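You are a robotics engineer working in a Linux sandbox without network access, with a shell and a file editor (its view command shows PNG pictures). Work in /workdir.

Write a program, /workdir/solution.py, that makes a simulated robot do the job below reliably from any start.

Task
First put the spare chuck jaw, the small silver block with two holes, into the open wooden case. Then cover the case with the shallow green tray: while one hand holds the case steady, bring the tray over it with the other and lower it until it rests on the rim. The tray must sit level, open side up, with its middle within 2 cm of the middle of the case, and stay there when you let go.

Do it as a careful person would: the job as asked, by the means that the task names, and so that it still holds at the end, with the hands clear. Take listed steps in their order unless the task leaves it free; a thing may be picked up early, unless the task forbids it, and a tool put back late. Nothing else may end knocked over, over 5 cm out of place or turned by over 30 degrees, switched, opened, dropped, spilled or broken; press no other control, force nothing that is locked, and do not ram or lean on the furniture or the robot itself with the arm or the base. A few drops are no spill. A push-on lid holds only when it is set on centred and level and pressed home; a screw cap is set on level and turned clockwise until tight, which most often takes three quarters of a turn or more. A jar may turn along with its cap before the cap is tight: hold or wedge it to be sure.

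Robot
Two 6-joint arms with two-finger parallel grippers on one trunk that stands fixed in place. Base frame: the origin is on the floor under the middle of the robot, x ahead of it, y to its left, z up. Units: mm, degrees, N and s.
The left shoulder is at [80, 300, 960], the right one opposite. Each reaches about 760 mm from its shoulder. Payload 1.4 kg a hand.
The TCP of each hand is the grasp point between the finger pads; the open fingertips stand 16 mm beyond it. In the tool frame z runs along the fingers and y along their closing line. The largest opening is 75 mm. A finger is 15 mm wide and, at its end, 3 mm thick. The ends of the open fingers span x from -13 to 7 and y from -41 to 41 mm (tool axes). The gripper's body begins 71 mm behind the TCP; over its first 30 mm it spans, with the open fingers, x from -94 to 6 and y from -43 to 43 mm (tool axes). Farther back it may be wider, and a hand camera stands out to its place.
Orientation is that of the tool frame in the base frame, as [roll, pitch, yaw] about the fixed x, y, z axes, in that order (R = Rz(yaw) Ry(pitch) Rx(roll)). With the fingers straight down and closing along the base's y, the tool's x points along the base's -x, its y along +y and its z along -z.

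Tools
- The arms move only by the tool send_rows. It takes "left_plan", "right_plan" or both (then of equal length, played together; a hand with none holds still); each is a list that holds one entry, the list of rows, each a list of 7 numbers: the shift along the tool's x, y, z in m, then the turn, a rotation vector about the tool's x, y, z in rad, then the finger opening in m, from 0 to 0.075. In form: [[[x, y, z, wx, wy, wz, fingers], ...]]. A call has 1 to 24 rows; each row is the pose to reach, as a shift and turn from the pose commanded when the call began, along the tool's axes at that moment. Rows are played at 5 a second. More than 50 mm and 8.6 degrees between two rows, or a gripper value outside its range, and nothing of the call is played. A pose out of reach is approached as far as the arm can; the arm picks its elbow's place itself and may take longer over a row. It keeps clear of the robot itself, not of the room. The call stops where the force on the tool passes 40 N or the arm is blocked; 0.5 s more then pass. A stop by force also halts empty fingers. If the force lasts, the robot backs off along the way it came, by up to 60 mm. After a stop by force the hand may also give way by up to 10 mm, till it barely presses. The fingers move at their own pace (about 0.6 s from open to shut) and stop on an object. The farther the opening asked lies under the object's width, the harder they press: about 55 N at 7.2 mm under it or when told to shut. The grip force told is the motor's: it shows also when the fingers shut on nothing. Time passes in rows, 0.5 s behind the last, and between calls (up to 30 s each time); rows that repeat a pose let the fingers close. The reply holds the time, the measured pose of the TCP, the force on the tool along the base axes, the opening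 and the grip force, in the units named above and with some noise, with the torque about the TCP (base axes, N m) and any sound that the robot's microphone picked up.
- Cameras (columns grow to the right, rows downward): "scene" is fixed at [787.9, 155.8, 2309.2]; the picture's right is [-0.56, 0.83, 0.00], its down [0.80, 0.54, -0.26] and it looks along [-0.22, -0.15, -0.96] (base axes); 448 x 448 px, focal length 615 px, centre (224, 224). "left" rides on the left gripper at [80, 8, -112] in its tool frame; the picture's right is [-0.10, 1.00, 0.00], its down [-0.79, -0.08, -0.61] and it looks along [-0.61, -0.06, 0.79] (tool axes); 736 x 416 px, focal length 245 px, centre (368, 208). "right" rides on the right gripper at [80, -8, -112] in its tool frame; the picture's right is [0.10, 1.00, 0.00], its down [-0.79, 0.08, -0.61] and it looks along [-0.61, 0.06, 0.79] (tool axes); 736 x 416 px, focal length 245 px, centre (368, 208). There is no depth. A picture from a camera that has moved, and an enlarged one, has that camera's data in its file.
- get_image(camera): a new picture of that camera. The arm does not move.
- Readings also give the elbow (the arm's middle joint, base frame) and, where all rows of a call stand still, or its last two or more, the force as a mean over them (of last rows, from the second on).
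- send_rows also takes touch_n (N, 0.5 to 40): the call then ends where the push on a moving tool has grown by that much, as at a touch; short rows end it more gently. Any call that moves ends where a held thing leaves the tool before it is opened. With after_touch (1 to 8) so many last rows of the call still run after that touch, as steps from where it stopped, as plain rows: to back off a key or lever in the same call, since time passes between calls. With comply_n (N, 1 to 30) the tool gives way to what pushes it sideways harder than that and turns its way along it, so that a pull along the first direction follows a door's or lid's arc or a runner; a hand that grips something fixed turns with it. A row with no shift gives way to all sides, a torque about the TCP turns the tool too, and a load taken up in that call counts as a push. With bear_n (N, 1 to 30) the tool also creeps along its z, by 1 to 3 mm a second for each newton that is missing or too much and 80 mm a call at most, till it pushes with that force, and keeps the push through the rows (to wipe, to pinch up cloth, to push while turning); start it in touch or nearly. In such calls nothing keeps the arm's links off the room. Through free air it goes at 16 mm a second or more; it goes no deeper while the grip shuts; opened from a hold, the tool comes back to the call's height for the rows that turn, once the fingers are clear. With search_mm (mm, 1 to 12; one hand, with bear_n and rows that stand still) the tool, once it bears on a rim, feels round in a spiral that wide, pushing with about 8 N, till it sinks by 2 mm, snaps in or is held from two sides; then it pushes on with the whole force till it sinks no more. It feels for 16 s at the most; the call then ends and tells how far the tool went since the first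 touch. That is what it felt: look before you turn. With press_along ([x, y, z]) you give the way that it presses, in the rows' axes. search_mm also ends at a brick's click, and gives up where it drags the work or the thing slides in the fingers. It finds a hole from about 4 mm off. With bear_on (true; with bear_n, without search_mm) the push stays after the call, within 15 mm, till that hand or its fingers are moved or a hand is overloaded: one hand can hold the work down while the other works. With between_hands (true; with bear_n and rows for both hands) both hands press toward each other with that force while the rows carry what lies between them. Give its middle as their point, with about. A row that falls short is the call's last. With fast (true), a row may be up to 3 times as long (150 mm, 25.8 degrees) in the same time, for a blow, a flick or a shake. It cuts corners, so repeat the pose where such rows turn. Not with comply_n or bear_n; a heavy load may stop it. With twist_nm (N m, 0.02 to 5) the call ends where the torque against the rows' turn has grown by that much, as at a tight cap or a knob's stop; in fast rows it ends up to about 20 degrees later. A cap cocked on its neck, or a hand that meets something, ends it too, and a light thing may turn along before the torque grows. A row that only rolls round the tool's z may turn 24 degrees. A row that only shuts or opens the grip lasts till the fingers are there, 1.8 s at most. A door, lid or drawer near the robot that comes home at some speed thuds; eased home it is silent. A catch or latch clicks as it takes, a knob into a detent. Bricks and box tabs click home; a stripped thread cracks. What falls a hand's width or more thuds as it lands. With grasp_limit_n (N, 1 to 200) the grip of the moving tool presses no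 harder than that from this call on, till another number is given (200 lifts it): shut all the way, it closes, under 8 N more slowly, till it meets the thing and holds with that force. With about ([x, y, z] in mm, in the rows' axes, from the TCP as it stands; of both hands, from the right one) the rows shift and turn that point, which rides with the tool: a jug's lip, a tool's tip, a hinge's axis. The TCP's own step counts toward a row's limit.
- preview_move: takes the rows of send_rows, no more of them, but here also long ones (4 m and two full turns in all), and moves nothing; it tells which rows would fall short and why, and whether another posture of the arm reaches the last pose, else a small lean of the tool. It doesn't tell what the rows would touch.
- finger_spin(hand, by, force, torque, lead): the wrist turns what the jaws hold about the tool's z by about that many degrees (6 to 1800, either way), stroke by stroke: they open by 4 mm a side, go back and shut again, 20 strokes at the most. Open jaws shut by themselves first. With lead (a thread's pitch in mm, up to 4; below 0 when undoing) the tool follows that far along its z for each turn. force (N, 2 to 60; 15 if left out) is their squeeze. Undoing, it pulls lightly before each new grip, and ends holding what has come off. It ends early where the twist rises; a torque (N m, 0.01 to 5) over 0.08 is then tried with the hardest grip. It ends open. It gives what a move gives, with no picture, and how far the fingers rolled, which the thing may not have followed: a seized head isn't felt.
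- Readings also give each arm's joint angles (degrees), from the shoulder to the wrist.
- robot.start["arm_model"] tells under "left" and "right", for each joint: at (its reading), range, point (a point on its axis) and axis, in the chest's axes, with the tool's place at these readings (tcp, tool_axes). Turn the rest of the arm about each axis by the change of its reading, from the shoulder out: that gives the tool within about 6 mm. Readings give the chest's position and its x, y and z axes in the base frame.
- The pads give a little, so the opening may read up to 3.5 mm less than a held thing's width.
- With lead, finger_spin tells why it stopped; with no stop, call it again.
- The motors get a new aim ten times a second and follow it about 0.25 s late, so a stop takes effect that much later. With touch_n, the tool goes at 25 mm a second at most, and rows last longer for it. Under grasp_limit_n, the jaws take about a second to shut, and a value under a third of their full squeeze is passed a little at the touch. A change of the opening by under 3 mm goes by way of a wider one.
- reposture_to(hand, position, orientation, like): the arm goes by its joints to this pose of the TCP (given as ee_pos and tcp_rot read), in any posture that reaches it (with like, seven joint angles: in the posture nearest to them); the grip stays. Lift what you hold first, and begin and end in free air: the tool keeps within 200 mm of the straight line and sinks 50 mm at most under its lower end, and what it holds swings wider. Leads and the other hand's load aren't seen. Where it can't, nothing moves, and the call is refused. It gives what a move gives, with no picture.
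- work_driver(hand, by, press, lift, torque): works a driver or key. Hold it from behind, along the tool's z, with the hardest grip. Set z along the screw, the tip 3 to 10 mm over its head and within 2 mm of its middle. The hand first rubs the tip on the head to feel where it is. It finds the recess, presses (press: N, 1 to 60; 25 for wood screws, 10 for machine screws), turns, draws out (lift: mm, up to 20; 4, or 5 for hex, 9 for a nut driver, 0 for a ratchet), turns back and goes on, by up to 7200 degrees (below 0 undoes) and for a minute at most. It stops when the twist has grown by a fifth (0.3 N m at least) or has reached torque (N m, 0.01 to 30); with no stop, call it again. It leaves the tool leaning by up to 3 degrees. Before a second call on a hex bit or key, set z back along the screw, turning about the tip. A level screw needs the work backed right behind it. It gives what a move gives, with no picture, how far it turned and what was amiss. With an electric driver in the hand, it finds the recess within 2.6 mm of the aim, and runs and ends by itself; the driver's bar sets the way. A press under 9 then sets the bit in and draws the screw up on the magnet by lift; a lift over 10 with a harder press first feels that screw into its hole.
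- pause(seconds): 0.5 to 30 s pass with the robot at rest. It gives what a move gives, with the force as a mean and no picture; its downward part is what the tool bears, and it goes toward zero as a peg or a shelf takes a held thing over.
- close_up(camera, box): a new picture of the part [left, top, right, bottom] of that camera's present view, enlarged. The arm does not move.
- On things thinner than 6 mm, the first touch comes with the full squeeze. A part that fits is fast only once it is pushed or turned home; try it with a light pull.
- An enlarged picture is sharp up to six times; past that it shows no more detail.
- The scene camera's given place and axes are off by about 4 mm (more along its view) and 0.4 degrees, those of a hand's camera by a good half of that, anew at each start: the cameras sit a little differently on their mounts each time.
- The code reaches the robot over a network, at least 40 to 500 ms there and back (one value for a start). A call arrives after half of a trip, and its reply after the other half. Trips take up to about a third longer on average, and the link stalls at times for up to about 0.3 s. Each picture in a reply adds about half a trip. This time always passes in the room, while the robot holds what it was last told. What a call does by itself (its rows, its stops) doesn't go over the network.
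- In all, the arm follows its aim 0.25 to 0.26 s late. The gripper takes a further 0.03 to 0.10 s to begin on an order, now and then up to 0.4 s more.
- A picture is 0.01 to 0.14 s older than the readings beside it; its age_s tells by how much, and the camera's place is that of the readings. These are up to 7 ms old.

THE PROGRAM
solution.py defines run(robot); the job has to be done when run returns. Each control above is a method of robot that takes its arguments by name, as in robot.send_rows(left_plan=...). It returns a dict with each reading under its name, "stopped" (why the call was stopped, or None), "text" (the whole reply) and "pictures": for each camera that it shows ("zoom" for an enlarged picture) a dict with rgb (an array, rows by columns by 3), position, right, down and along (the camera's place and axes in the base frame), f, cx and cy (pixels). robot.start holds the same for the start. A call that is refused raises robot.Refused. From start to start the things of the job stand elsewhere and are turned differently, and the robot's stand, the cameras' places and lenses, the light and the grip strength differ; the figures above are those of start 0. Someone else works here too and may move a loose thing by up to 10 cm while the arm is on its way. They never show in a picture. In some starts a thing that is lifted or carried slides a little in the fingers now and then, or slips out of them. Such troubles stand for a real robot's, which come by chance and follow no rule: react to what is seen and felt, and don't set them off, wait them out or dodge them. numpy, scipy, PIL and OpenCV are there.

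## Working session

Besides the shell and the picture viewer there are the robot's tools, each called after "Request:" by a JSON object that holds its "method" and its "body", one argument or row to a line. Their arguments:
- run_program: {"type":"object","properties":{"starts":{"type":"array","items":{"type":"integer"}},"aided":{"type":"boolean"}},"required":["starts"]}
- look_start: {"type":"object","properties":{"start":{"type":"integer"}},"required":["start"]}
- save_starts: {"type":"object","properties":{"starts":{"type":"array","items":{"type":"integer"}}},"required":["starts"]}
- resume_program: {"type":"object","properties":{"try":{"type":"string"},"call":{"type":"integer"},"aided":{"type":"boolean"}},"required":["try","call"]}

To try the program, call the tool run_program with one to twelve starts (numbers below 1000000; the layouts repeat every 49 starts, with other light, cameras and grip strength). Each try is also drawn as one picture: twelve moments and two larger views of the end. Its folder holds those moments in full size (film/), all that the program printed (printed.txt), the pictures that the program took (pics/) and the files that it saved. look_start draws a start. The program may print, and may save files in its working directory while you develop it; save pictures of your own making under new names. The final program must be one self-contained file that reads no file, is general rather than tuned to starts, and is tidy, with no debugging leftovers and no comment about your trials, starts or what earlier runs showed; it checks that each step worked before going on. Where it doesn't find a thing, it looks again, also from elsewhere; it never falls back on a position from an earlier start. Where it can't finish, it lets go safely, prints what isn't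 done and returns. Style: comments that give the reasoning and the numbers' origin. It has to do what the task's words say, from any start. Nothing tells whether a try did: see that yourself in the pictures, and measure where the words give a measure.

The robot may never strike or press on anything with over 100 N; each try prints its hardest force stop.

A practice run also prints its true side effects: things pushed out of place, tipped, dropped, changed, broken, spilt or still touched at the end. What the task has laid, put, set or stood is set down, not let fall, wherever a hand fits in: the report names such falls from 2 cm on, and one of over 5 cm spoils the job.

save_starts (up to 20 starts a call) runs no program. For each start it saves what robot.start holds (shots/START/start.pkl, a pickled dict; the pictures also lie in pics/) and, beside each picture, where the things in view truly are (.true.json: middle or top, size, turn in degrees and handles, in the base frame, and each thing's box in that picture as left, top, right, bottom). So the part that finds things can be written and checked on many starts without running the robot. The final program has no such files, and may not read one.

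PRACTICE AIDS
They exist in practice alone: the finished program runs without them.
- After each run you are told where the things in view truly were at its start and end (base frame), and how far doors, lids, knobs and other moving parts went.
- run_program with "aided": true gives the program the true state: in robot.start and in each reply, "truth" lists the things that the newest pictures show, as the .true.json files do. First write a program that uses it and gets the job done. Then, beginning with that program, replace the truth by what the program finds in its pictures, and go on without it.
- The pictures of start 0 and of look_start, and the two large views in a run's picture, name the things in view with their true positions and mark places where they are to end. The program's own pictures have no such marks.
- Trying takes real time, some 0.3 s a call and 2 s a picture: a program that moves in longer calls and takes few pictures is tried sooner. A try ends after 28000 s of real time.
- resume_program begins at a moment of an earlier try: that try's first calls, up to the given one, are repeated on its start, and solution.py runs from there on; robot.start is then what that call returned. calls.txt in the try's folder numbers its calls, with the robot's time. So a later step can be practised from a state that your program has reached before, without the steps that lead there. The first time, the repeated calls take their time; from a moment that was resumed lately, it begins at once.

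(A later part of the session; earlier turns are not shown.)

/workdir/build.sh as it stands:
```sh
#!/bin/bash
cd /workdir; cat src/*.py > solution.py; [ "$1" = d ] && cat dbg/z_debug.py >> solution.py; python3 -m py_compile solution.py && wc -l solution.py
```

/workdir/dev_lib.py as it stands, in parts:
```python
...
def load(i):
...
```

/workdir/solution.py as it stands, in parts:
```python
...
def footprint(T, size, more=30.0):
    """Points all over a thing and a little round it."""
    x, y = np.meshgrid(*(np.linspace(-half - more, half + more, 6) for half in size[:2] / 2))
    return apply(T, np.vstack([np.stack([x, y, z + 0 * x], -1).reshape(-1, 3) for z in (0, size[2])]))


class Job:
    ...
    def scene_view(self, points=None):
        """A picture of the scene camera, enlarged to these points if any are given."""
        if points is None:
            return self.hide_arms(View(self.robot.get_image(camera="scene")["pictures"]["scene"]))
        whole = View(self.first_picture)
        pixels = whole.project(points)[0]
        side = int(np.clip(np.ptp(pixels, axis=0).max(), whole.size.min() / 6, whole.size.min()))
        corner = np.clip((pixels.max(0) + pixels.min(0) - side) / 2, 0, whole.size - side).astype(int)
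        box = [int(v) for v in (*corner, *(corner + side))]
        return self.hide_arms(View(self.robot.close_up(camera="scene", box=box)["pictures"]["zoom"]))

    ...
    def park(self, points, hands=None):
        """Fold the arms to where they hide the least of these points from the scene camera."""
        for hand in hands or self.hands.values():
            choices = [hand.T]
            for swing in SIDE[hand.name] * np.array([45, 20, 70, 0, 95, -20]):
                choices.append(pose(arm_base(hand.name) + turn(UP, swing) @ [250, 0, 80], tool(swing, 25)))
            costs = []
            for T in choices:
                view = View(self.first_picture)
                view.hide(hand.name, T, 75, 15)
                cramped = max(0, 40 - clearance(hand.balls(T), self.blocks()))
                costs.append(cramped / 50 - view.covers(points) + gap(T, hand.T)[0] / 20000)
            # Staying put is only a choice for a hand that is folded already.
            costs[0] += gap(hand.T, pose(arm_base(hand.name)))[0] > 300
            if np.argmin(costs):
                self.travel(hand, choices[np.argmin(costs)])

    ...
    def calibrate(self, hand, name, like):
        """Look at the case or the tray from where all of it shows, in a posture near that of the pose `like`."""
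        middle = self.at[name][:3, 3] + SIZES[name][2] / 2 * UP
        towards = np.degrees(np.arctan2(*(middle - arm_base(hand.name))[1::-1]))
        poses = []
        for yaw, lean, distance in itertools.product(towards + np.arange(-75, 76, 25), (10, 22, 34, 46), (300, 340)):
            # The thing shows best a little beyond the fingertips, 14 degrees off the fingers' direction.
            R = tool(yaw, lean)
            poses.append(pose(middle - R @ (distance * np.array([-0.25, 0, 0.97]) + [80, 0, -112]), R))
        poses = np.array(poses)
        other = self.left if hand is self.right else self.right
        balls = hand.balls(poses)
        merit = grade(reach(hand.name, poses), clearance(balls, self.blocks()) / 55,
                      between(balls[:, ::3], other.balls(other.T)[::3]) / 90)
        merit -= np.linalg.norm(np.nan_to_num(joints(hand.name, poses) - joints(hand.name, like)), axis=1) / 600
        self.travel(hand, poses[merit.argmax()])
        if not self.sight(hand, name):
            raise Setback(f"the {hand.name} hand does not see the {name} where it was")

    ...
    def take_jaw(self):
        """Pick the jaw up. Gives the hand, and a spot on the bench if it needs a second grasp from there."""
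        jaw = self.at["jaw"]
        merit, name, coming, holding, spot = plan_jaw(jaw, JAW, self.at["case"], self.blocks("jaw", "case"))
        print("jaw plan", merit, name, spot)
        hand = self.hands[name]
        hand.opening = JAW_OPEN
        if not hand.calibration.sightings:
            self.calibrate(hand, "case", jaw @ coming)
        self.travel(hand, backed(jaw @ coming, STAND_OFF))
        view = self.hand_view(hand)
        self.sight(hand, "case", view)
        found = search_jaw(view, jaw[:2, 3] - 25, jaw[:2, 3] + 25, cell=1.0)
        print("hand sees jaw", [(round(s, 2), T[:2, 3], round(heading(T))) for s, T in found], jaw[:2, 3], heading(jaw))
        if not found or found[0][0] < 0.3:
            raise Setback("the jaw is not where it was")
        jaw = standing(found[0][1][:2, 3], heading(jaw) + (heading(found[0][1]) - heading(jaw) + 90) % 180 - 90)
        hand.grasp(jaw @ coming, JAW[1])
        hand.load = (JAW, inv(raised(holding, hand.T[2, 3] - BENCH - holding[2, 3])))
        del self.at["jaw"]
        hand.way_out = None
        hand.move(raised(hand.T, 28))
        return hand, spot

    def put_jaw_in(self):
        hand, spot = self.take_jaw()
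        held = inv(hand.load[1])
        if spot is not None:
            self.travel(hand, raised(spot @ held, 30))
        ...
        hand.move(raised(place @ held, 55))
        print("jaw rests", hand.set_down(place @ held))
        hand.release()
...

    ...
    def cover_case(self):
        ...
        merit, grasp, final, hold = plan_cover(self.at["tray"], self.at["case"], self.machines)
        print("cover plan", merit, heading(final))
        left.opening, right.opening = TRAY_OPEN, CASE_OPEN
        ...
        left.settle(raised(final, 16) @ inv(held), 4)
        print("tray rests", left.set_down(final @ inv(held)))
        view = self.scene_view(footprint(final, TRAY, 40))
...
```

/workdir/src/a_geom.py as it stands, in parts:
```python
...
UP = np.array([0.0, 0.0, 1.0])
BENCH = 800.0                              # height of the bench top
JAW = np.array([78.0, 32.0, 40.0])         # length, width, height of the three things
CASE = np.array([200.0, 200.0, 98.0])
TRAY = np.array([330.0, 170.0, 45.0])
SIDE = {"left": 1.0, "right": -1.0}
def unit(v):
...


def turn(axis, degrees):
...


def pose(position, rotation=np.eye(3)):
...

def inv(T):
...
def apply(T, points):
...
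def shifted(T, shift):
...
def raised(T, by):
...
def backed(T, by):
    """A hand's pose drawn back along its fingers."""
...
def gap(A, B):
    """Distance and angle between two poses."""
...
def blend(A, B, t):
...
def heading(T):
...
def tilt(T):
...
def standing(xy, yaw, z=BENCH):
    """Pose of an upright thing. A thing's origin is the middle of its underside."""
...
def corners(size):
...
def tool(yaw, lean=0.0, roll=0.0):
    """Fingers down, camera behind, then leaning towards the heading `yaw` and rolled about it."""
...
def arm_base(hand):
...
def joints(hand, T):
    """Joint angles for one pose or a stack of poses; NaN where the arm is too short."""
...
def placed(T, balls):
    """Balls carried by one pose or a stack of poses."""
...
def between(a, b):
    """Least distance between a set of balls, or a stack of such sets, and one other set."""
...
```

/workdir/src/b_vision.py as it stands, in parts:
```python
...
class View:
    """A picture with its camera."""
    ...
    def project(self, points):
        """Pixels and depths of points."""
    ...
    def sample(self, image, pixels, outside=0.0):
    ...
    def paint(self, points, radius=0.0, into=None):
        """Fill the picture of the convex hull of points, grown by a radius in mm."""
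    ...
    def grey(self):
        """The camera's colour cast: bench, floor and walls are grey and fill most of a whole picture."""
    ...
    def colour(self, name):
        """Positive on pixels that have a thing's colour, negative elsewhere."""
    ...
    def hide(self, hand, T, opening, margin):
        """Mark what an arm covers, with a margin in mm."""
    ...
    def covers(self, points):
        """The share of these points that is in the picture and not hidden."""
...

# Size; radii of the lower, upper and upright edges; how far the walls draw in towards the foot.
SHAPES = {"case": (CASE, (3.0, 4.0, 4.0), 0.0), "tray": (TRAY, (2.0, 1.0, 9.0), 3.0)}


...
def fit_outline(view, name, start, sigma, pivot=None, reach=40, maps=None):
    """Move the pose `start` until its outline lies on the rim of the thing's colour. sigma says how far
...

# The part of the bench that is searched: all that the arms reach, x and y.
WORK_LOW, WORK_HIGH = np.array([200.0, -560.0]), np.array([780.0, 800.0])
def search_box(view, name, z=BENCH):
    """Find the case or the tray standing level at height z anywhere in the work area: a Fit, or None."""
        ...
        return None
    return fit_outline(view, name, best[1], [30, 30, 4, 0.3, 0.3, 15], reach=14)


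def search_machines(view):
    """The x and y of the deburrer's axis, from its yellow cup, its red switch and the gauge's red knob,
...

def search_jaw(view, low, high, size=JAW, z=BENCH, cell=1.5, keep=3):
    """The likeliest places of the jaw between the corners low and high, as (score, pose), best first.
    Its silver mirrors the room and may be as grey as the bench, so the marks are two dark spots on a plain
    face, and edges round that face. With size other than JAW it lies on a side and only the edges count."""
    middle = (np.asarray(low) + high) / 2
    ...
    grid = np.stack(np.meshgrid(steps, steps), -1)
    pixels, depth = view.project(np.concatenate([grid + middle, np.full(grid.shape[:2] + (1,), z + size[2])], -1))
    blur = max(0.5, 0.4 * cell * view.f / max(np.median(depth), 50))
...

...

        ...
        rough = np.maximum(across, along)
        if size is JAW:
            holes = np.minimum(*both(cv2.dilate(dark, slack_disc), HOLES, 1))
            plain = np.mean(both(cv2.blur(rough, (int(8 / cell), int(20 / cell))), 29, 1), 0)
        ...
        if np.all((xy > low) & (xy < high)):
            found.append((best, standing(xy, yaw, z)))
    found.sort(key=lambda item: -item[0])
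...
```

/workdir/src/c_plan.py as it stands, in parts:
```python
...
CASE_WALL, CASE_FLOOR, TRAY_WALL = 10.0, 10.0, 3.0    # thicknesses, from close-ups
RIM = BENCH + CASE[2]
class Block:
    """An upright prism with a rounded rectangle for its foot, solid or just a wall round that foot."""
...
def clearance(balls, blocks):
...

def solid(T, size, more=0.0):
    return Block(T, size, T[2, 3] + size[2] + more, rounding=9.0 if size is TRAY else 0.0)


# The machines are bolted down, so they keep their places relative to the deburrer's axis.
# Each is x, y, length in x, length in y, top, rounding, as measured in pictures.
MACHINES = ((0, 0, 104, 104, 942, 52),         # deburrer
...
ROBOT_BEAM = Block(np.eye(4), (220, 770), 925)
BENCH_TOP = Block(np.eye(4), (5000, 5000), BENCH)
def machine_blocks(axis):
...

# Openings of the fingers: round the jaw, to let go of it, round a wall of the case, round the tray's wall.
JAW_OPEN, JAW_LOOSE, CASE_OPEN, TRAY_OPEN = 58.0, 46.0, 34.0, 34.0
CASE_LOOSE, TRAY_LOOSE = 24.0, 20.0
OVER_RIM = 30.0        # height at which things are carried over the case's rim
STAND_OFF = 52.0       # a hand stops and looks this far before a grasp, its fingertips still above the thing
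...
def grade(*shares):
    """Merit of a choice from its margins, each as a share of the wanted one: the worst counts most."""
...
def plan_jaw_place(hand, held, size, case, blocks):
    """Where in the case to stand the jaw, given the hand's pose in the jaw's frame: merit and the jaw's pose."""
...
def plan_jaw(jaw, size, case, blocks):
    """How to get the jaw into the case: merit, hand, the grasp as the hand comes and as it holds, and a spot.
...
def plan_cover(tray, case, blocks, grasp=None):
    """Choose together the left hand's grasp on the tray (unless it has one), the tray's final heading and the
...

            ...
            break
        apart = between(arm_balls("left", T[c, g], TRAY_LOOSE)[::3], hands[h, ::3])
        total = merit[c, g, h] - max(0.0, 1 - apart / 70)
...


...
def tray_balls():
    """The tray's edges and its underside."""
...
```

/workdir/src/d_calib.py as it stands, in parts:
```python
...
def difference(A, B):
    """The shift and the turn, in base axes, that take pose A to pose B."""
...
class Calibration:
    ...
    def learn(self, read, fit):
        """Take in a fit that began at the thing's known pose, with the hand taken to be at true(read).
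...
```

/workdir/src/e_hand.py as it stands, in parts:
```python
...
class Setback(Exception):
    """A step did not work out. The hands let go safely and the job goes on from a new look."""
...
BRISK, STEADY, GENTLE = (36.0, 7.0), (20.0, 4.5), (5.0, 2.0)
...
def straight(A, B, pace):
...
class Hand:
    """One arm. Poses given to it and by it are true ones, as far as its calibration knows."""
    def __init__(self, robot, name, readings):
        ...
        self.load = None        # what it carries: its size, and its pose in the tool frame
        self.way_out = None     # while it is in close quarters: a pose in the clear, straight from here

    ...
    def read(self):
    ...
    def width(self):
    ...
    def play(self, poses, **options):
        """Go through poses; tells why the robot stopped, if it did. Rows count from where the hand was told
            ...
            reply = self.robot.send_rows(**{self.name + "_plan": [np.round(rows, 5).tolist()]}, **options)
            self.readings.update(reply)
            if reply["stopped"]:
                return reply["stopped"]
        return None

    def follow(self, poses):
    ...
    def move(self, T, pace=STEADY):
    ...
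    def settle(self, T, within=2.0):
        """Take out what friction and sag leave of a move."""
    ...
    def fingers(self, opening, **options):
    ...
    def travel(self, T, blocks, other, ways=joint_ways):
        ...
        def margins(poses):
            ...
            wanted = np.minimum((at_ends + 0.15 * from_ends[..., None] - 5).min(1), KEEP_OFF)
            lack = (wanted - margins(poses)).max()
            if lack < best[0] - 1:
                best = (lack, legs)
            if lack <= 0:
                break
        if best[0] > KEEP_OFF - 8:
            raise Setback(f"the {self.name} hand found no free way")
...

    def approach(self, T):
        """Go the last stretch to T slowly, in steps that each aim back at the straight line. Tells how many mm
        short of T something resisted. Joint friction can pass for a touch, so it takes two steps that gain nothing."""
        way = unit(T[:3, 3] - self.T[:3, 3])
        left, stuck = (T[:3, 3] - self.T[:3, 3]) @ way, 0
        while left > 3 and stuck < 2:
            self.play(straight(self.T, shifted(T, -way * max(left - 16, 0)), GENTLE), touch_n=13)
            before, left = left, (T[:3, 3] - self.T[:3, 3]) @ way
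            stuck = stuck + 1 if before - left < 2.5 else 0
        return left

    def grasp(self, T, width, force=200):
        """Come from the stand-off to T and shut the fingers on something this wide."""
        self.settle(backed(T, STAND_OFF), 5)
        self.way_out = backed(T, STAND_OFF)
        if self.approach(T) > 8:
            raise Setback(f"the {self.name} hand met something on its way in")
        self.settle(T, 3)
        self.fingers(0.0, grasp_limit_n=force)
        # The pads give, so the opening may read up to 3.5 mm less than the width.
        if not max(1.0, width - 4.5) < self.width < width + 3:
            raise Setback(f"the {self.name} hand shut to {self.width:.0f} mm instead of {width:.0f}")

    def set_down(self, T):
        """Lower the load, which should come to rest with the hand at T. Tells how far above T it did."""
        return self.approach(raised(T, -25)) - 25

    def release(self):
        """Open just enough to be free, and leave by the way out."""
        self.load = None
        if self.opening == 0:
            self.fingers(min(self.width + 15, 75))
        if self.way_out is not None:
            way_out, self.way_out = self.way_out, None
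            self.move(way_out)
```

View /workdir/pics/s.png

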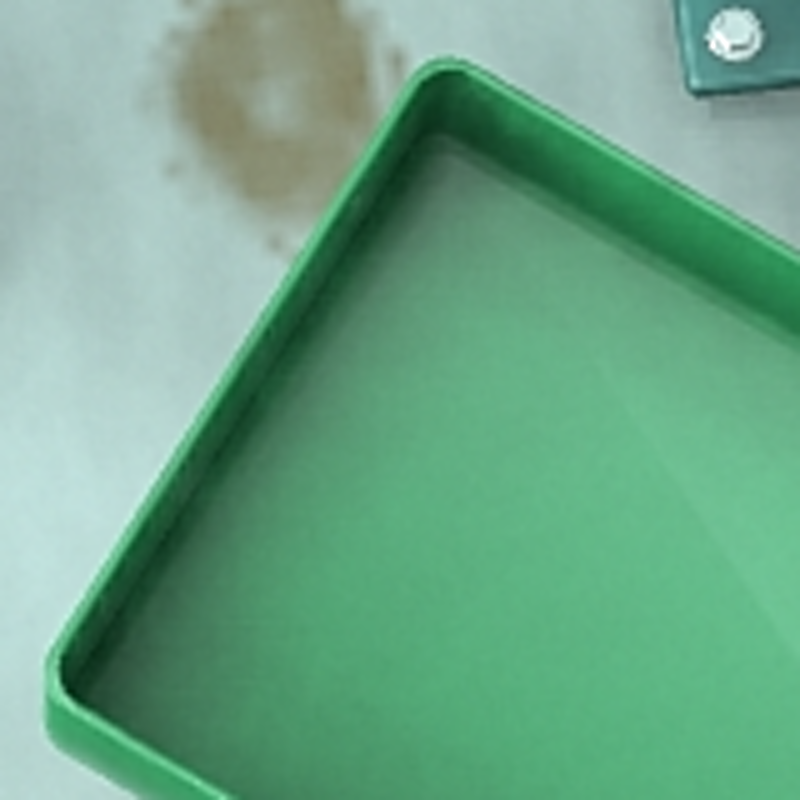

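```bash
cd /workdir && python3 - <<'EOF'
s=open('src/b_vision.py').read()
s=s.replace('''# Size; radii of the lower, upper and upright edges; how far the walls draw in towards the foot.
SHAPES = {"case": (CASE, (3.0, 4.0, 4.0), 0.0), "tray": (TRAY, (2.0, 1.0, 9.0), 3.0)}''',
'''# Size; radii of the lower, upper and upright edges; how far the walls draw in towards the foot.
# The tray has a rolled lip that stands out by 1 mm.
SHAPES = {"case": (CASE, (3.0, 4.0, 4.0), 0.0), "tray": (TRAY + [2, 2, 0], (2.0, 1.0, 9.0), 4.0)}''')
s=s.replace('''    return fit_outline(view, name, best[1], [30, 30, 4, 0.3, 0.3, 15], reach=14)
''','''    return fit_from_afar(view, name, best[1], 14)
''')
s=s.replace('''# The part of the bench that is searched''','''def fit_from_afar(view, name, start, reach=28):
    """Fit place and heading in the scene camera. Its distance is uncertain by about 8 mm, which changes
    a thing's size in the picture: the fit may slide along the line of sight, and is slid back afterwards."""
    fit = fit_outline(view, name, start, [30, 30, 8, 0.3, 0.3, 15], reach=reach)
    ray = fit.T[:3, 3] - view.T[:3, 3]
    fit.T = shifted(fit.T, ray * (start[2, 3] - fit.T[2, 3]) / ray[2])
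    return fit


def overlap(view, name, T):
    """How well the patch of a thing's colour matches its shape at this pose, where it can be seen: 0 to 1.
    An outline may fit on two edges when the thing has slid along them; its area does not."""
    shape = (view.paint(apply(T, corners(SHAPES[name][0]))) > 0) & (view.hidden == 0)
    mask = ((view.colour(name) > 0) & (view.hidden == 0)).astype(np.uint8)
    labels = cv2.connectedComponents(cv2.morphologyEx(mask, cv2.MORPH_OPEN, np.ones((3, 3))))[1]
    patch = np.isin(labels, labels[shape]) & (labels > 0)
    return (patch & shape).sum() / max((patch | shape).sum(), 1)


def foreign_area(view, case):
    """Area in mm2 of the largest patch seen through the case's opening that is not wood, nor dark like a finger."""
    inside = view.paint(apply(case, corners(CASE - [30, 30, 0])[1::2])) > 0
    wood = view.colour("case") > 0
    if not (inside & wood).any():
        return 0.0
    light = view.rgb.mean(-1)
    mask = inside & ~wood & (view.hidden == 0) & (light > 0.45 * np.median(light[inside & wood]))
    stats = cv2.connectedComponentsWithStats(cv2.morphologyEx(mask.astype(np.uint8), cv2.MORPH_OPEN, np.ones((3, 3))))[2]
    depth = view.project(case[:3, 3] + JAW[2] * UP)[1]
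    return stats[1:, cv2.CC_STAT_AREA].max(initial=0) * (depth / view.f) ** 2


# The part of the bench that is searched''')
s=s.replace("def search_jaw(view, low, high, size=JAW, z=BENCH, cell=1.5, keep=3):","def search_jaw(view, low, high, size=JAW, marked=True, cell=1.5, keep=3):")
s=s.replace("With size other than JAW it lies on a side and only the edges count.","After a fall the spots may not be on top; then only the edges count.")
s=s.replace("np.full(grid.shape[:2] + (1,), z + size[2])], -1))","np.full(grid.shape[:2] + (1,), BENCH + size[2])], -1))")
s=s.replace("        if size is JAW:\n","        if marked:\n").replace("found.append((best, standing(xy, yaw, z)))","found.append((best, standing(xy, yaw)))")
open('src/b_vision.py','w').write(s)

s=open('src/c_plan.py').read()
s=s.replace('''# Openings of the fingers: round the jaw, to let go of it, round a wall of the case, round the tray's wall.
JAW_OPEN, JAW_LOOSE, CASE_OPEN, TRAY_OPEN = 58.0, 46.0, 34.0, 34.0
CASE_LOOSE, TRAY_LOOSE = 24.0, 20.0
''','''# Openings of the fingers: round the jaw, to let go of it, round a wall of the case, round the tray's wall.
JAW_OPEN, JAW_LOOSE, CASE_OPEN, TRAY_OPEN = 58.0, 50.0, 34.0, 38.0
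CASE_LOOSE = 24.0      # to let go of the case: the inner finger moves towards the tray
''').replace("TRAY_LOOSE)[::3]","TRAY_OPEN)[::3]")
s=s.replace('''def solid(T, size, more=0.0):
    return Block(T, size, T[2, 3] + size[2] + more, rounding=9.0 if size is TRAY else 0.0)''','''def solid(T, size, more=0.0):
    top = apply(T, corners(size))[:, 2].max() + more
    return Block(T, size, top, rounding=9.0 if size is TRAY else 0.0)''')
open('src/c_plan.py','w').write(s)

s=open('src/e_hand.py').read()
s=s[:s.index('    def approach(self')]+'''    def approach(self, T):
        """Go to T slowly, in steps that each aim back at the straight line; tells how many mm short of T
        something resisted. Friction hides a light touch in the force, but the soft arm (about 0.5 N a mm)
        shows it by falling behind. Getting under way against friction takes up to 20 mm by itself."""
        way = unit(T[:3, 3] - self.T[:3, 3])
        left = (T[:3, 3] - self.T[:3, 3]) @ way
        behind, wound, limit = 0.0, 0.0, 28.0
        while left > 3 and behind < limit:
            step = min(left, 12.0)
            stopped = self.play(straight(self.T, shifted(T, (step - left) * way), GENTLE), touch_n=20)
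            before, left = left, (T[:3, 3] - self.T[:3, 3]) @ way
            missed = step - (before - left)
            if missed < 0.3 * step:
                behind, wound, limit = 0.0, 0.0, 15.0
            else:
                behind, wound = behind + missed, 0.0 if stopped else wound + missed
        if left > 3 and wound:
            # Take the push back, or the hand would spring forward as it opens.
            self.play(straight(self.T, shifted(self.T, -0.8 * wound * way), STEADY))
        return left

    def grasp(self, T, width, force=200):
        """Come from the stand-off to T and shut the fingers on something this wide."""
        self.way_out = backed(T, STAND_OFF)
        self.settle(self.way_out, 6)
        if self.approach(T) > 8:
            raise Setback(f"the {self.name} hand met something on its way in")
        self.settle(T, 3.5)
        self.fingers(0.0, grasp_limit_n=force)
        # The pads give, so the opening may read up to 3.5 mm less than the width.
        if not max(1.0, width - 4.5) < self.width < width + 3:
            raise Setback(f"the {self.name} hand shut to {self.width:.0f} mm instead of {width:.0f}")

    def lift(self, size, T):
        """Take up the thing at pose T that the fingers have shut on."""
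        self.load, self.gripped = (size, inv(self.T) @ T), self.width
        self.source, self.way_out = self.T, None
        self.move(raised(self.T, 32))

    def set_down(self, T):
        """Lower the load, which should come to rest with the hand at T. Tells how far above T it did."""
        return self.approach(raised(T, -28)) - 28

    def release(self, opening):
        """Let go, and leave by the way out."""
        self.load = None
        if self.opening < opening:
            self.fingers(opening)
        if self.way_out is not None:
            way_out, self.way_out = self.way_out, None
            distance = gap(self.T, way_out)[0]
            self.approach(blend(self.T, way_out, min(1.0, 30 / max(distance, 1))))
            self.move(way_out)
'''
s=s.replace('''        self.way_out = None     #''','''        self.gripped = 0.0      # the opening when it took that up
        self.source = None      # and where it was then
        self.way_out = None     #''')
s=s.replace('''            self.readings.update(reply)
''','''            self.readings.update(reply)
            if self.load and self.width < 0.5 * self.gripped:
                self.load = None
                raise Setback(f"what the {self.name} hand carried has slipped out")
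''')
s=s.replace('''            lack = (wanted - margins(poses)).max()
            if lack < best[0] - 1:
                best = (lack, legs)
            if lack <= 0:
                break
''','''            lacks = wanted - margins(poses)
            lack = lacks.max()
            if lack < best[0] - 1:
                best = (lack, legs)
                self.why = (np.unravel_index(lacks.argmax(), lacks.shape), lacks.shape, wanted.flat[lacks.argmax()].round())
            if lack < 2:
                break
''')
open('src/e_hand.py','w').write(s)
EOF
cat > src/f_job.py <<'EOF'


# ---------------------------------------------------------------- the job

# Until the machines are found: nothing on the bench's front half is higher than the case.
UNKNOWN_ROOM = [Block(standing((1200, 0), 0), (2000, 3000), RIM), Block(standing((1560, 0), 0), (2000, 3000), 1300),
                Block(standing((300, -850), 0), (1200, 400), 1500), ROBOT_BEAM]
JAW_LOW, JAW_HIGH = np.array([230.0, -540.0]), np.array([760.0, 360.0])     # where the jaw is looked for
JAW_LIES = (JAW, JAW[[0, 2, 1]], JAW[[2, 1, 0]])    # its size upright or upside down, on a side, on an end
CENTRED = 14.0         # of the 20 mm allowed between the middles, the rest is kept for the error of measuring


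def footprint(T, size, more=30.0):
    """Points all over a thing and a little round it."""
    x, y = np.meshgrid(*(np.linspace(-half - more, half + more, 6) for half in size[:2] / 2))
    return apply(T, np.vstack([np.stack([x, y, z + 0 * x], -1).reshape(-1, 3) for z in (0, size[2])]))


class Job:
    def __init__(self, robot):
        self.robot = robot
        readings = dict(robot.start)
        self.left, self.right = (Hand(robot, name, readings) for name in SIDE)
        self.hands = {"left": self.left, "right": self.right}
        self.first_picture = robot.start["pictures"]["scene"]
        self.white = {name: View(picture).grey() for name, picture in robot.start["pictures"].items()}
        self.machines = None
        self.at = {}            # poses of what stands free, as the scene camera has them
        self.sizes = {"jaw": JAW, "case": CASE, "tray": TRAY}
        self.jaw_marked = True  # its sockets are on top
        self.jaw_handled = self.jaw_in = False
        self.tray_home = None   # where the tray last stood on the bench

    def other(self, hand):
        return self.left if hand is self.right else self.right

    def blocks(self, *without):
        things = [solid(T, self.sizes[name]) for name, T in self.at.items() if name not in without]
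        return (self.machines or UNKNOWN_ROOM) + things

    def travel(self, hand, T, ways=joint_ways):
        hand.travel(T, self.blocks() + [BENCH_TOP], self.other(hand), ways)

    # ---- looking

    def prepare(self, view, own=None):
        """Set a picture's white and mark the arms in it. A hand is where its own camera expects it."""
        view.white = self.white[own.name if own else "scene"]
        for hand in self.hands.values():
            margin = 2 if hand is own else 8 if hand.calibration.sightings else 14
            view.hide(hand.name, hand.T, hand.width, margin)
            if hand.load and hand.load[0] is not TRAY:
                view.paint(apply(hand.T @ hand.load[1], corners(hand.load[0])), 6, view.hidden)
        return view

    def scene_view(self, points=None):
        """A picture of the scene camera, enlarged to these points if any are given."""
        if points is None:
            return self.prepare(View(self.robot.get_image(camera="scene")["pictures"]["scene"]))
        whole = View(self.first_picture)
        pixels = whole.project(points)[0]
        side = int(np.clip(np.ptp(pixels, axis=0).max(), whole.size.min() / 6, whole.size.min()))
        corner = np.clip((pixels.max(0) + pixels.min(0) - side) / 2, 0, whole.size - side).astype(int)
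        box = [int(v) for v in (*corner, *(corner + side))]
        return self.prepare(View(self.robot.close_up(camera="scene", box=box)["pictures"]["zoom"]))

    def hand_view(self, hand):
        view = View(self.robot.get_image(camera=hand.name)["pictures"][hand.name])
        view.T = hand.T @ inv(hand.read) @ view.T
        return self.prepare(view, hand)

    def sight(self, hand, name, view):
        """Find the case or the tray in a picture of a hand's camera, and learn from it where that hand is.
        False if the thing is not where it is thought to be."""
        learnt = min(len(hand.calibration.sightings), 1)
        sigma, reach, limits = (([15, 15, 15, 5, 5, 5], 56, (40, 12)), ([8, 8, 6, 2, 2, 2], 40, (22, 6)))[learnt]
        fit = fit_outline(view, name, self.at[name], sigma, hand.T[:3, 3], reach)
        step = gap(self.at[name] @ inv(fit.T) @ hand.T, hand.T)
        match = overlap(view, name, fit.T)
        self.last_fit = (fit, *step, match)
        if fit.share < 0.55 or fit.seen < 120 or match < 0.72 or np.any(np.greater(step, limits)):
            return False
        hand.calibration.learn(hand.read, fit)
        return True

    def confirm(self, hand, name):
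        """Just before a hand goes in: is the thing still in its place, to the scene camera and to the hand's?"""
        view, points = self.scene_view(), footprint(self.at[name], self.sizes[name], 0)
        fit = fit_from_afar(view, name, self.at[name], 14)
        stirred = fit.seen > 100 and gap(fit.T, self.at[name])[0] > 12
        self.last_confirm = (view.covers(points), overlap(view, name, self.at[name]), fit.seen, gap(fit.T, self.at[name])[0])
        if stirred or (view.covers(points) > 0.3 and overlap(view, name, self.at[name]) < 0.65):
            raise Setback(f"the {name} has been moved")
        if not self.sight(hand, name, self.hand_view(hand)):
            raise Setback(f"the {hand.name} hand does not see the {name} where it was")

    def look_at(self, hand, point, like=None, leans=(10, 22, 34, 46)):
        """Take a hand's camera to where the things round a point show well, in a posture near that of `like`."""
        towards = np.degrees(np.arctan2(*(point - arm_base(hand.name))[1::-1]))
        poses = []
        for yaw, lean, distance in itertools.product(towards + np.arange(-75, 76, 25), leans, (300, 340)):
            # The fingers hide least of what lies a little beyond their tips, 14 degrees off their direction.
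            R = tool(yaw, lean)
            poses.append(pose(point - R @ (distance * np.array([-0.25, 0, 0.97]) + [80, 0, -112]), R))
        poses, other = np.array(poses), self.other(hand)
        balls = hand.balls(poses)
        merit = grade(reach(hand.name, poses), clearance(balls, self.blocks()) / 55,
                      between(balls[:, ::3], other.balls(other.T)[::3]) / 90)
        if like is None:
            merit -= np.array([180 - tilt(T) for T in poses]) / 200
        else:
            merit -= np.linalg.norm(np.nan_to_num(joints(hand.name, poses) - joints(hand.name, like)), axis=1) / 600
        self.travel(hand, poses[merit.argmax()])

    def calibrate(self, hand, name, like=None):
        self.look_at(hand, apply(self.at[name], self.sizes[name][2] / 2 * UP), like)
        self.confirm(hand, name)

    def park(self, points):
        """Fold the arms to where they hide the least of these points from the scene camera."""
        for hand in self.hands.values():
            choices = [hand.T]
            for swing in SIDE[hand.name] * np.array([45, 20, 70, 0, 95, -20]):
                choices.append(pose(arm_base(hand.name) + turn(UP, swing) @ [250, 0, 80], tool(swing, 25)))
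            costs = []
            for T in choices:
                view = View(self.first_picture)
                view.hide(hand.name, T, 75, 15)
                cramped = max(0, 40 - clearance(hand.balls(T), self.blocks()))
                costs.append(cramped / 50 - view.covers(points) + gap(T, hand.T)[0] / 20000)
            # Staying put is only a choice for a hand that is folded already.
            costs[0] += gap(hand.T, pose(arm_base(hand.name)))[0] > 300
            if np.argmin(costs):
                self.travel(hand, choices[np.argmin(costs)])

    # ---- finding the things

    def find_case(self, view):
        """With the tray on it little of the case shows, and the search starts from where it was."""
        fit = search_box(view, "case")
        if fit and fit.share > 0.6 and overlap(view, "case", fit.T) > 0.7:
            return standing(fit.T[:2, 3], heading(fit.T))
        if "case" in self.at and self.tray_home is not None:
            view = self.scene_view(footprint(self.at["case"], CASE))
            view.hidden |= cv2.dilate((view.colour("tray") > 0).astype(np.uint8), np.ones((7, 7)))
            fit = fit_from_afar(view, "case", self.at["case"])
            if fit.share > 0.6 and overlap(view, "case", fit.T) > 0.6:
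                return standing(fit.T[:2, 3], heading(fit.T))
        return None

    def find_tray(self, view):
        """The tray stands on the bench, or lies on the rim, or has slid off and leans against the case."""
        fit = search_box(view, "tray")
        if fit is None or "case" not in self.at:
            return None
        case = self.at["case"]
        if clearance(placed(fit.T, tray_balls()), [solid(case, CASE)]) > -6:
            self.tray_home = standing(fit.T[:2, 3], heading(fit.T))
            return self.tray_home if fit.share > 0.6 else None
        start = (search_box(view, "tray", RIM) or fit).T
        view = self.scene_view(footprint(start, TRAY, 50))
        fit = fit_from_afar(view, "tray", start)
        if fit.share > 0.75 and abs(apply(inv(case), fit.T[:3, 3])[:2]).max() < CASE[0] / 2:
            return standing(fit.T[:2, 3], heading(fit.T), RIM)
        return None

    def find_jaw(self, view, low=JAW_LOW, high=JAW_HIGH):
        """Search a picture for the jaw, and confirm a find of the scene camera in an enlarged picture."""
        lies = [(JAW, True)] + [(size, False) for size in JAW_LIES] * self.jaw_handled
        best = (0.45, None)
        for size, marked in lies:
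            for score, T in search_jaw(view, low, high, size, marked, keep=4):
                if score < 0.2 or clearance(np.append(T[:3, 3] + 10 * UP, 5)[None], self.blocks("jaw")) < 0:
                    continue
                if view.T[2, 3] > 1500:
                    close = self.scene_view(footprint(T, size, 60))
                    score, T = (search_jaw(close, T[:2, 3] - 25, T[:2, 3] + 25, size, marked, 1.0) or [(0, T)])[0]
                print("jaw candidate", size, marked, round(score, 2), T[:2, 3], round(heading(T)))
                if score > best[0]:
                    best, self.sizes["jaw"], self.jaw_marked = (score, T), size, marked
                    if marked:
                        return T
        return best[1]

    def survey(self):
        """Find all that is needed, with the arms out of the way; what is missed, again from other postures."""
        x, y = np.meshgrid(np.linspace(280, 700, 8), np.linspace(-420, 680, 18))
        bench = np.stack([x, y, 0 * x + BENCH + 40], -1).reshape(-1, 3)
        carried = any(hand.load for hand in self.hands.values())
        for attempt in range(3):
            known = [footprint(T, self.sizes[name]) for name, T in self.at.items()]
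            self.park(np.vstack([bench] + known) if attempt == 0 else bench)
            view = self.scene_view()
            if self.machines is None and (axis := search_machines(view)) is not None:
                self.machines = machine_blocks(axis)
            finders = {"case": self.find_case, "tray": self.find_tray}
            if not self.jaw_in and not carried:
                finders["jaw"] = self.find_jaw
            missed = [] if self.machines else ["machines"]
            for name, finder in finders.items():
                if (T := finder(view)) is None:
                    missed.append(name)
                else:
                    self.at[name] = T
            if missed == ["jaw"]:
                self.at.pop("jaw", None)
                if self.jaw_handled and self.jaw_shows_in_case(view):
                    return
            if not missed:
                return
            hidden = view.sample(view.hidden.astype(np.float32), view.project(bench)[0]) > 0
            if not hidden.any():
                break
            bench = bench[hidden]
        if missed != ["jaw"] or not self.search_by_hand():
            raise Setback("not found: " + ", ".join(missed))

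    def jaw_shows_in_case(self, view):
        """The jaw's smallest face has 1280 mm2; half of that is taken as a sign of it."""
        print("foreign area", foreign_area(view, self.at["case"]))
        self.jaw_in = foreign_area(view, self.at["case"]) > 640
        return self.jaw_in

    def search_by_hand(self):
        """The case's walls and the machines hide parts of the bench from the scene camera: look there."""
        hand, case = self.right, self.at["case"]
        self.calibrate(hand, "case")
        if self.jaw_shows_in_case(self.hand_view(hand)):
            return True
        for xy in (case[:2, 3] - (0, 190), (420, -380), (560, -330), case[:2, 3] + (150, -60)):
            self.look_at(hand, np.append(xy, BENCH + 20))
            if (T := self.find_jaw(self.hand_view(hand), np.array(xy) - 150.0, np.array(xy) + 150.0)) is not None:
                self.at["jaw"] = T
                return True
        return False

    # ---- the jaw

    def take_jaw(self):
        """Pick the jaw up. If the case needs another grasp than its place allowed, stand it elsewhere first."""
        jaw, size = self.at["jaw"], self.sizes["jaw"]
        merit, name, coming, holding, spot = plan_jaw(jaw, size, self.at["case"], self.blocks("jaw", "case"))
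        print("jaw plan", merit, name, spot)
        if merit <= 0:
            raise Setback("there is no room for a hand at the jaw")
        hand = self.hands[name]
        hand.opening = JAW_OPEN
        if not hand.calibration.sightings:
            self.calibrate(hand, "case", jaw @ coming)
        self.travel(hand, backed(jaw @ coming, STAND_OFF))
        view = self.hand_view(hand)
        found = search_jaw(view, jaw[:2, 3] - 25, jaw[:2, 3] + 25, size, self.jaw_marked, 1.0)
        print("hand sees jaw", [(round(s, 2), T[:2, 3], round(heading(T))) for s, T in found], jaw[:2, 3], heading(jaw))
        if not found or found[0][0] < 0.25:
            raise Setback("the jaw has been moved")
        seen = found[0][1]
        jaw = standing(seen[:2, 3], heading(jaw) + (heading(seen) - heading(jaw) + 90) % 180 - 90)
        self.jaw_handled = True
        hand.grasp(jaw @ coming, size[1])
        jaw = hand.T @ inv(holding)
        del self.at["jaw"]
        hand.lift(size, standing(jaw[:2, 3], heading(jaw)))
        if spot is not None:
            self.put_down(hand, spot @ inv(hand.load[1]))
            self.at["jaw"] = spot

    def put_down(self, hand, T):
        """Stand a hand's load on the bench, with the hand at T."""
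        opening = TRAY_OPEN if hand.load[0] is TRAY else JAW_OPEN
        self.travel(hand, raised(T, 35), any_ways)
        hand.way_out = backed(T, STAND_OFF)
        hand.set_down(T)
        hand.release(opening)

    def place_jaw(self, hand):
        """Stand the jaw on the case's floor, and look that it is there."""
        size, held = hand.load[0], inv(hand.load[1])
        merit, place = plan_jaw_place(hand.name, held, size, self.at["case"], self.blocks("case"))
        if merit <= 0:
            self.put_down(hand, hand.source)
            raise Setback("the case cannot be reached with this grasp")
        above = raised(place @ held, RIM + OVER_RIM - place[2, 3])
        self.travel(hand, above, any_ways)
        self.confirm(hand, "case")
        hand.settle(above, 6)
        hand.way_out = above
        height = hand.set_down(place @ held)
        print("jaw rests", height)
        if not -20 < height < 25:
            hand.move(above)
            raise Setback("the jaw did not come to rest on the case's floor")
        hand.release(size[1] + JAW_LOOSE - JAW[1])
        if not self.jaw_shows_in_case(self.hand_view(hand)):
            raise Setback("the jaw does not show in the case")

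    def put_jaw_in(self):
        if "jaw" in self.at:
            self.take_jaw()
        for hand in self.hands.values():
            if hand.load:
                self.place_jaw(hand)

    # ---- the tray

    def take_tray(self, grasp):
        hand, tray = self.left, self.at["tray"]
        self.travel(hand, backed(tray @ grasp, STAND_OFF))
        self.confirm(hand, "tray")
        hand.grasp(tray @ grasp, TRAY_WALL)
        del self.at["tray"]
        hand.lift(TRAY, tray)
        self.measure_tray_in_hand()

    def measure_tray_in_hand(self):
        """The tray may turn or slide between the pads; the hand's camera tells how it lies now."""
        hand = self.left
        fit = fit_outline(self.hand_view(hand), "tray", hand.T @ hand.load[1], [4, 4, 4, 6, 6, 6], hand.T[:3, 3], 56)
        print("in hand", fit.share, fit.seen, difference(hand.T @ hand.load[1], fit.T), tilt(fit.T))
        if fit.share < 0.6:
            raise Setback("the tray does not show in the hand")
        hand.load = (TRAY, inv(hand.T) @ fit.T)

    def tray_error(self):
        """How far to the side the scene camera has the carried tray from where the hand thinks it is."""
        tray = self.left.T @ self.left.load[1]
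        fit = fit_from_afar(self.scene_view(footprint(tray, TRAY, 40)), "tray", tray)
        print("scene sees tray", fit.share, fit.seen, difference(tray, fit.T))
        return (fit.T - tray)[:3, 3] * (fit.share > 0.6 and fit.seen > 150)

    def cover_case(self):
        left, right, case = self.left, self.right, self.at["case"]
        merit, grasp, final, hold = plan_cover(self.at["tray"], case, self.machines)
        print("cover plan", merit, heading(final))
        if merit <= 0:
            raise Setback("the hands cannot reach both the case and the tray")
        left.opening, right.opening = TRAY_OPEN, CASE_OPEN
        if not right.calibration.sightings:
            self.calibrate(right, "case", case @ hold)
        self.calibrate(left, "case", final @ grasp)
        self.calibrate(left, "tray", self.at["tray"] @ grasp)

        self.travel(right, backed(case @ hold, STAND_OFF))
        self.confirm(right, "case")
        # A hard pinch would tip the case to suit the fingers; 20 N on two pads is well over its weight.
        right.grasp(case @ hold, CASE_WALL, force=20)
        self.take_tray(grasp)

        # The holding hand's body overhangs the tray's place, so the tray comes down a little to the other side.
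        away = final[:3, 1] * np.sign(final[:3, 1] @ (final[:3, 3] - right.T[:3, 3]))
        self.travel(left, shifted(final, OVER_RIM * UP + 20 * away) @ inv(left.load[1]), level_ways)
        goal = shifted(final, 3 * away)
        self.measure_tray_in_hand()
        error = self.tray_error()
        for _ in range(3):
            T = shifted(goal, -error) @ inv(left.load[1])
            left.way_out = raised(T, OVER_RIM)
            left.settle(raised(T, 18), 4)
            height = left.set_down(T)
            error = self.tray_error()
            miss = np.linalg.norm(((left.T @ left.load[1] - goal)[:3, 3] + error)[:2])
            print("tray rests", height, "miss", miss)
            if abs(height) < 14 and miss < 8:
                break
            left.move(raised(left.T, 26))
            self.measure_tray_in_hand()
        else:
            raise Setback("the tray does not come to rest in the middle of the rim")
        left.way_out = backed(left.T, STAND_OFF)
        self.at["tray"] = final
        left.release(TRAY_OPEN)
        right.release(CASE_LOOSE)

    def take_tray_off(self):
        """The tray lies on the case, but not as it should: stand it back on the bench for a new try."""
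        raise Setback("take off")

    # ---- the whole

    def tray_offset(self):
        """Distance between the middles if the tray lies on the rim, else None."""
        if "tray" in self.at and self.at["tray"][2, 3] == RIM:
            return np.linalg.norm((self.at["tray"] - self.at["case"])[:2, 3])
        return None

    def next_step(self):
        """Look, and do what is next. True when nothing is left to do."""
        self.survey()
        offset = self.tray_offset()
        if self.jaw_in and offset is not None and offset < CENTRED:
            print(f"Done: the jaw is in the case and the tray rests on the rim, {offset:.0f} mm from the middle.")
            return True
        if self.at["tray"] is not self.tray_home:
            self.take_tray_off()
        elif self.jaw_in:
            self.cover_case()
        else:
            self.put_jaw_in()
        return False

    def recover(self, final=False):
        """After a setback: stand the tray back where it was, and get the hands out. The jaw may stay in hand."""
        for hand in self.hands.values():
            try:
                if hand.load and hand.way_out is not None:
                    way_out, hand.way_out = hand.way_out, None
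                    hand.move(way_out)
                if hand.load and (final or hand.load[0] is TRAY):
                    self.put_down(hand, hand.source)
            except (Setback, self.robot.Refused) as setback:
                print(f"Setback: {setback}.")
                if hand.load:
                    hand.approach(raised(hand.T, -250))
                    hand.way_out = backed(hand.T, STAND_OFF)
                    hand.load = None
            if not hand.load:
                hand.release(hand.width + 14 if hand.opening == 0 else 0)


def run(robot):
    job = Job(robot)
    # The hands start with their tips below the case's rim, perhaps right beside it.
    for hand in job.hands.values():
        hand.move(raised(hand.T, 70), BRISK)
    for _ in range(12):
        try:
            if job.next_step():
                return
        except (Setback, robot.Refused) as setback:
            print(f"Setback: {setback}.")
            job.recover()
    job.recover(final=True)
    print("Not done:", "the tray is not on the case." if job.jaw_in else "the jaw is not in the case, nor the tray on it.")
EOF
cat > dbg/z_debug.py <<'EOF'


# ======== debug only
np.set_printoptions(precision=1, suppress=True, linewidth=170)
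_NAMES = {'jaw': 'soft chuck jaw', 'case': 'small wooden case', 'tray': 'finished parts tray'}
_print = print
def _log(*a):
    with open('log.txt', 'a') as f: _print(*a, file=f)
def print(*a):
    _log(*a)
    if any(k in str(a[0]) for k in ('Setback', 'Not done', 'Done')): _print(*a)
_play = Hand.play
def _dplay(self, poses, **o):
    r = '?'
    try:
        r = _play(self, poses, **o)
    finally:
        R = self.readings
        _log(f"  t{R['time']:.1f} {self.name[0]} n{len(poses)} {'T' if 'touch_n' in o else ''} at {self.T[:3,3]} err {difference(self.T, poses[-1])} F {np.array(R[self.name+'_force'])} w {self.width:.1f} {(R['stopped'] or '')[:130]}", [l[:100] for l in R['text'].split('\n') if 'sound' in l.lower() or 'short' in l.lower() or 'heard' in l.lower()] or '')
    return r
Hand.play = _dplay
_travel = Hand.travel
def _dtravel(self, T, *a, **k):
    import time; t0 = time.process_time()
    try: _travel(self, T, *a, **k)
    finally: _log(f"  travel {self.name} lack {getattr(self,'lack',0):.0f} {[[int(x) for x in w] if np.ndim(w) else int(w) for w in getattr(self,'why',[])]} cpu {time.process_time()-t0:.1f}")
Hand.travel = _dtravel
_sight = Job.sight
def _dsight(self, hand, name, view):
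    r = _sight(self, hand, name, view); f, d, a, m = self.last_fit
    _log(f"  sight {hand.name} {name} {r} share {f.share:.2f} seen {f.seen:.0f} d {d:.1f} a {a:.1f} match {m:.2f} cal {hand.calibration.error(hand.read)}")
    return r
Job.sight = _dsight
_confirm = Job.confirm
def _dconfirm(self, hand, name):
    try: _confirm(self, hand, name)
    finally: _log("  confirm %s covers %.2f overlap %.2f seen %.0f shift %.1f" % (name, *self.last_confirm))
Job.confirm = _dconfirm
_survey = Job.survey
def _dsurvey(self, *a):
    try: _survey(self, *a)
    finally: _log("  survey", {n: (T[:3, 3].round().tolist(), round(heading(T))) for n, T in self.at.items()})
Job.survey = _dsurvey
_prepare = Job.prepare
_count = [0]
def _dprepare(self, view, own=None):
    import pickle
    v = _prepare(self, view, own); _count[0] += 1
    pickle.dump(dict(T=v.T, f=v.f, centre=v.centre, white=v.white, hidden=np.packbits(v.hidden), at=self.at, own=own and own.name, hands={n: (h.T, h.width, h.load) for n, h in self.hands.items()}), open(f'v{_count[0]:02d}.pkl', 'wb'))
    for t in _last.get('truth') or []:
        for n, full in _NAMES.items():
            if t['name'] == full:
                for h in self.hands.values():
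                    if h.load and (h.load[0] is TRAY) == (n == 'tray') and n != 'case':
                        E = h.T @ h.load[1]
                        _log(f"  truth {n} centre {t['centre']} yaw {t['yaw']} tilt {t['tilt']} | est {apply(E, h.load[0][2]/2*UP)} yaw {heading(E):.1f} tilt {tilt(E):.1f}")
    return v
Job.prepare = _dprepare
_last = {}
class _Spy:
    def __init__(self, robot): self._r = robot
    def __getattr__(self, k):
        a = getattr(self._r, k)
        if k not in ('get_image', 'close_up'): return a
        def f(**kw):
            r = a(**kw); _last['truth'] = r.get('truth'); return r
        return f
_run = run
def run(robot):
    _run(_Spy(robot))
EOF
./build.sh d
```

```text
1595 solution.py
```

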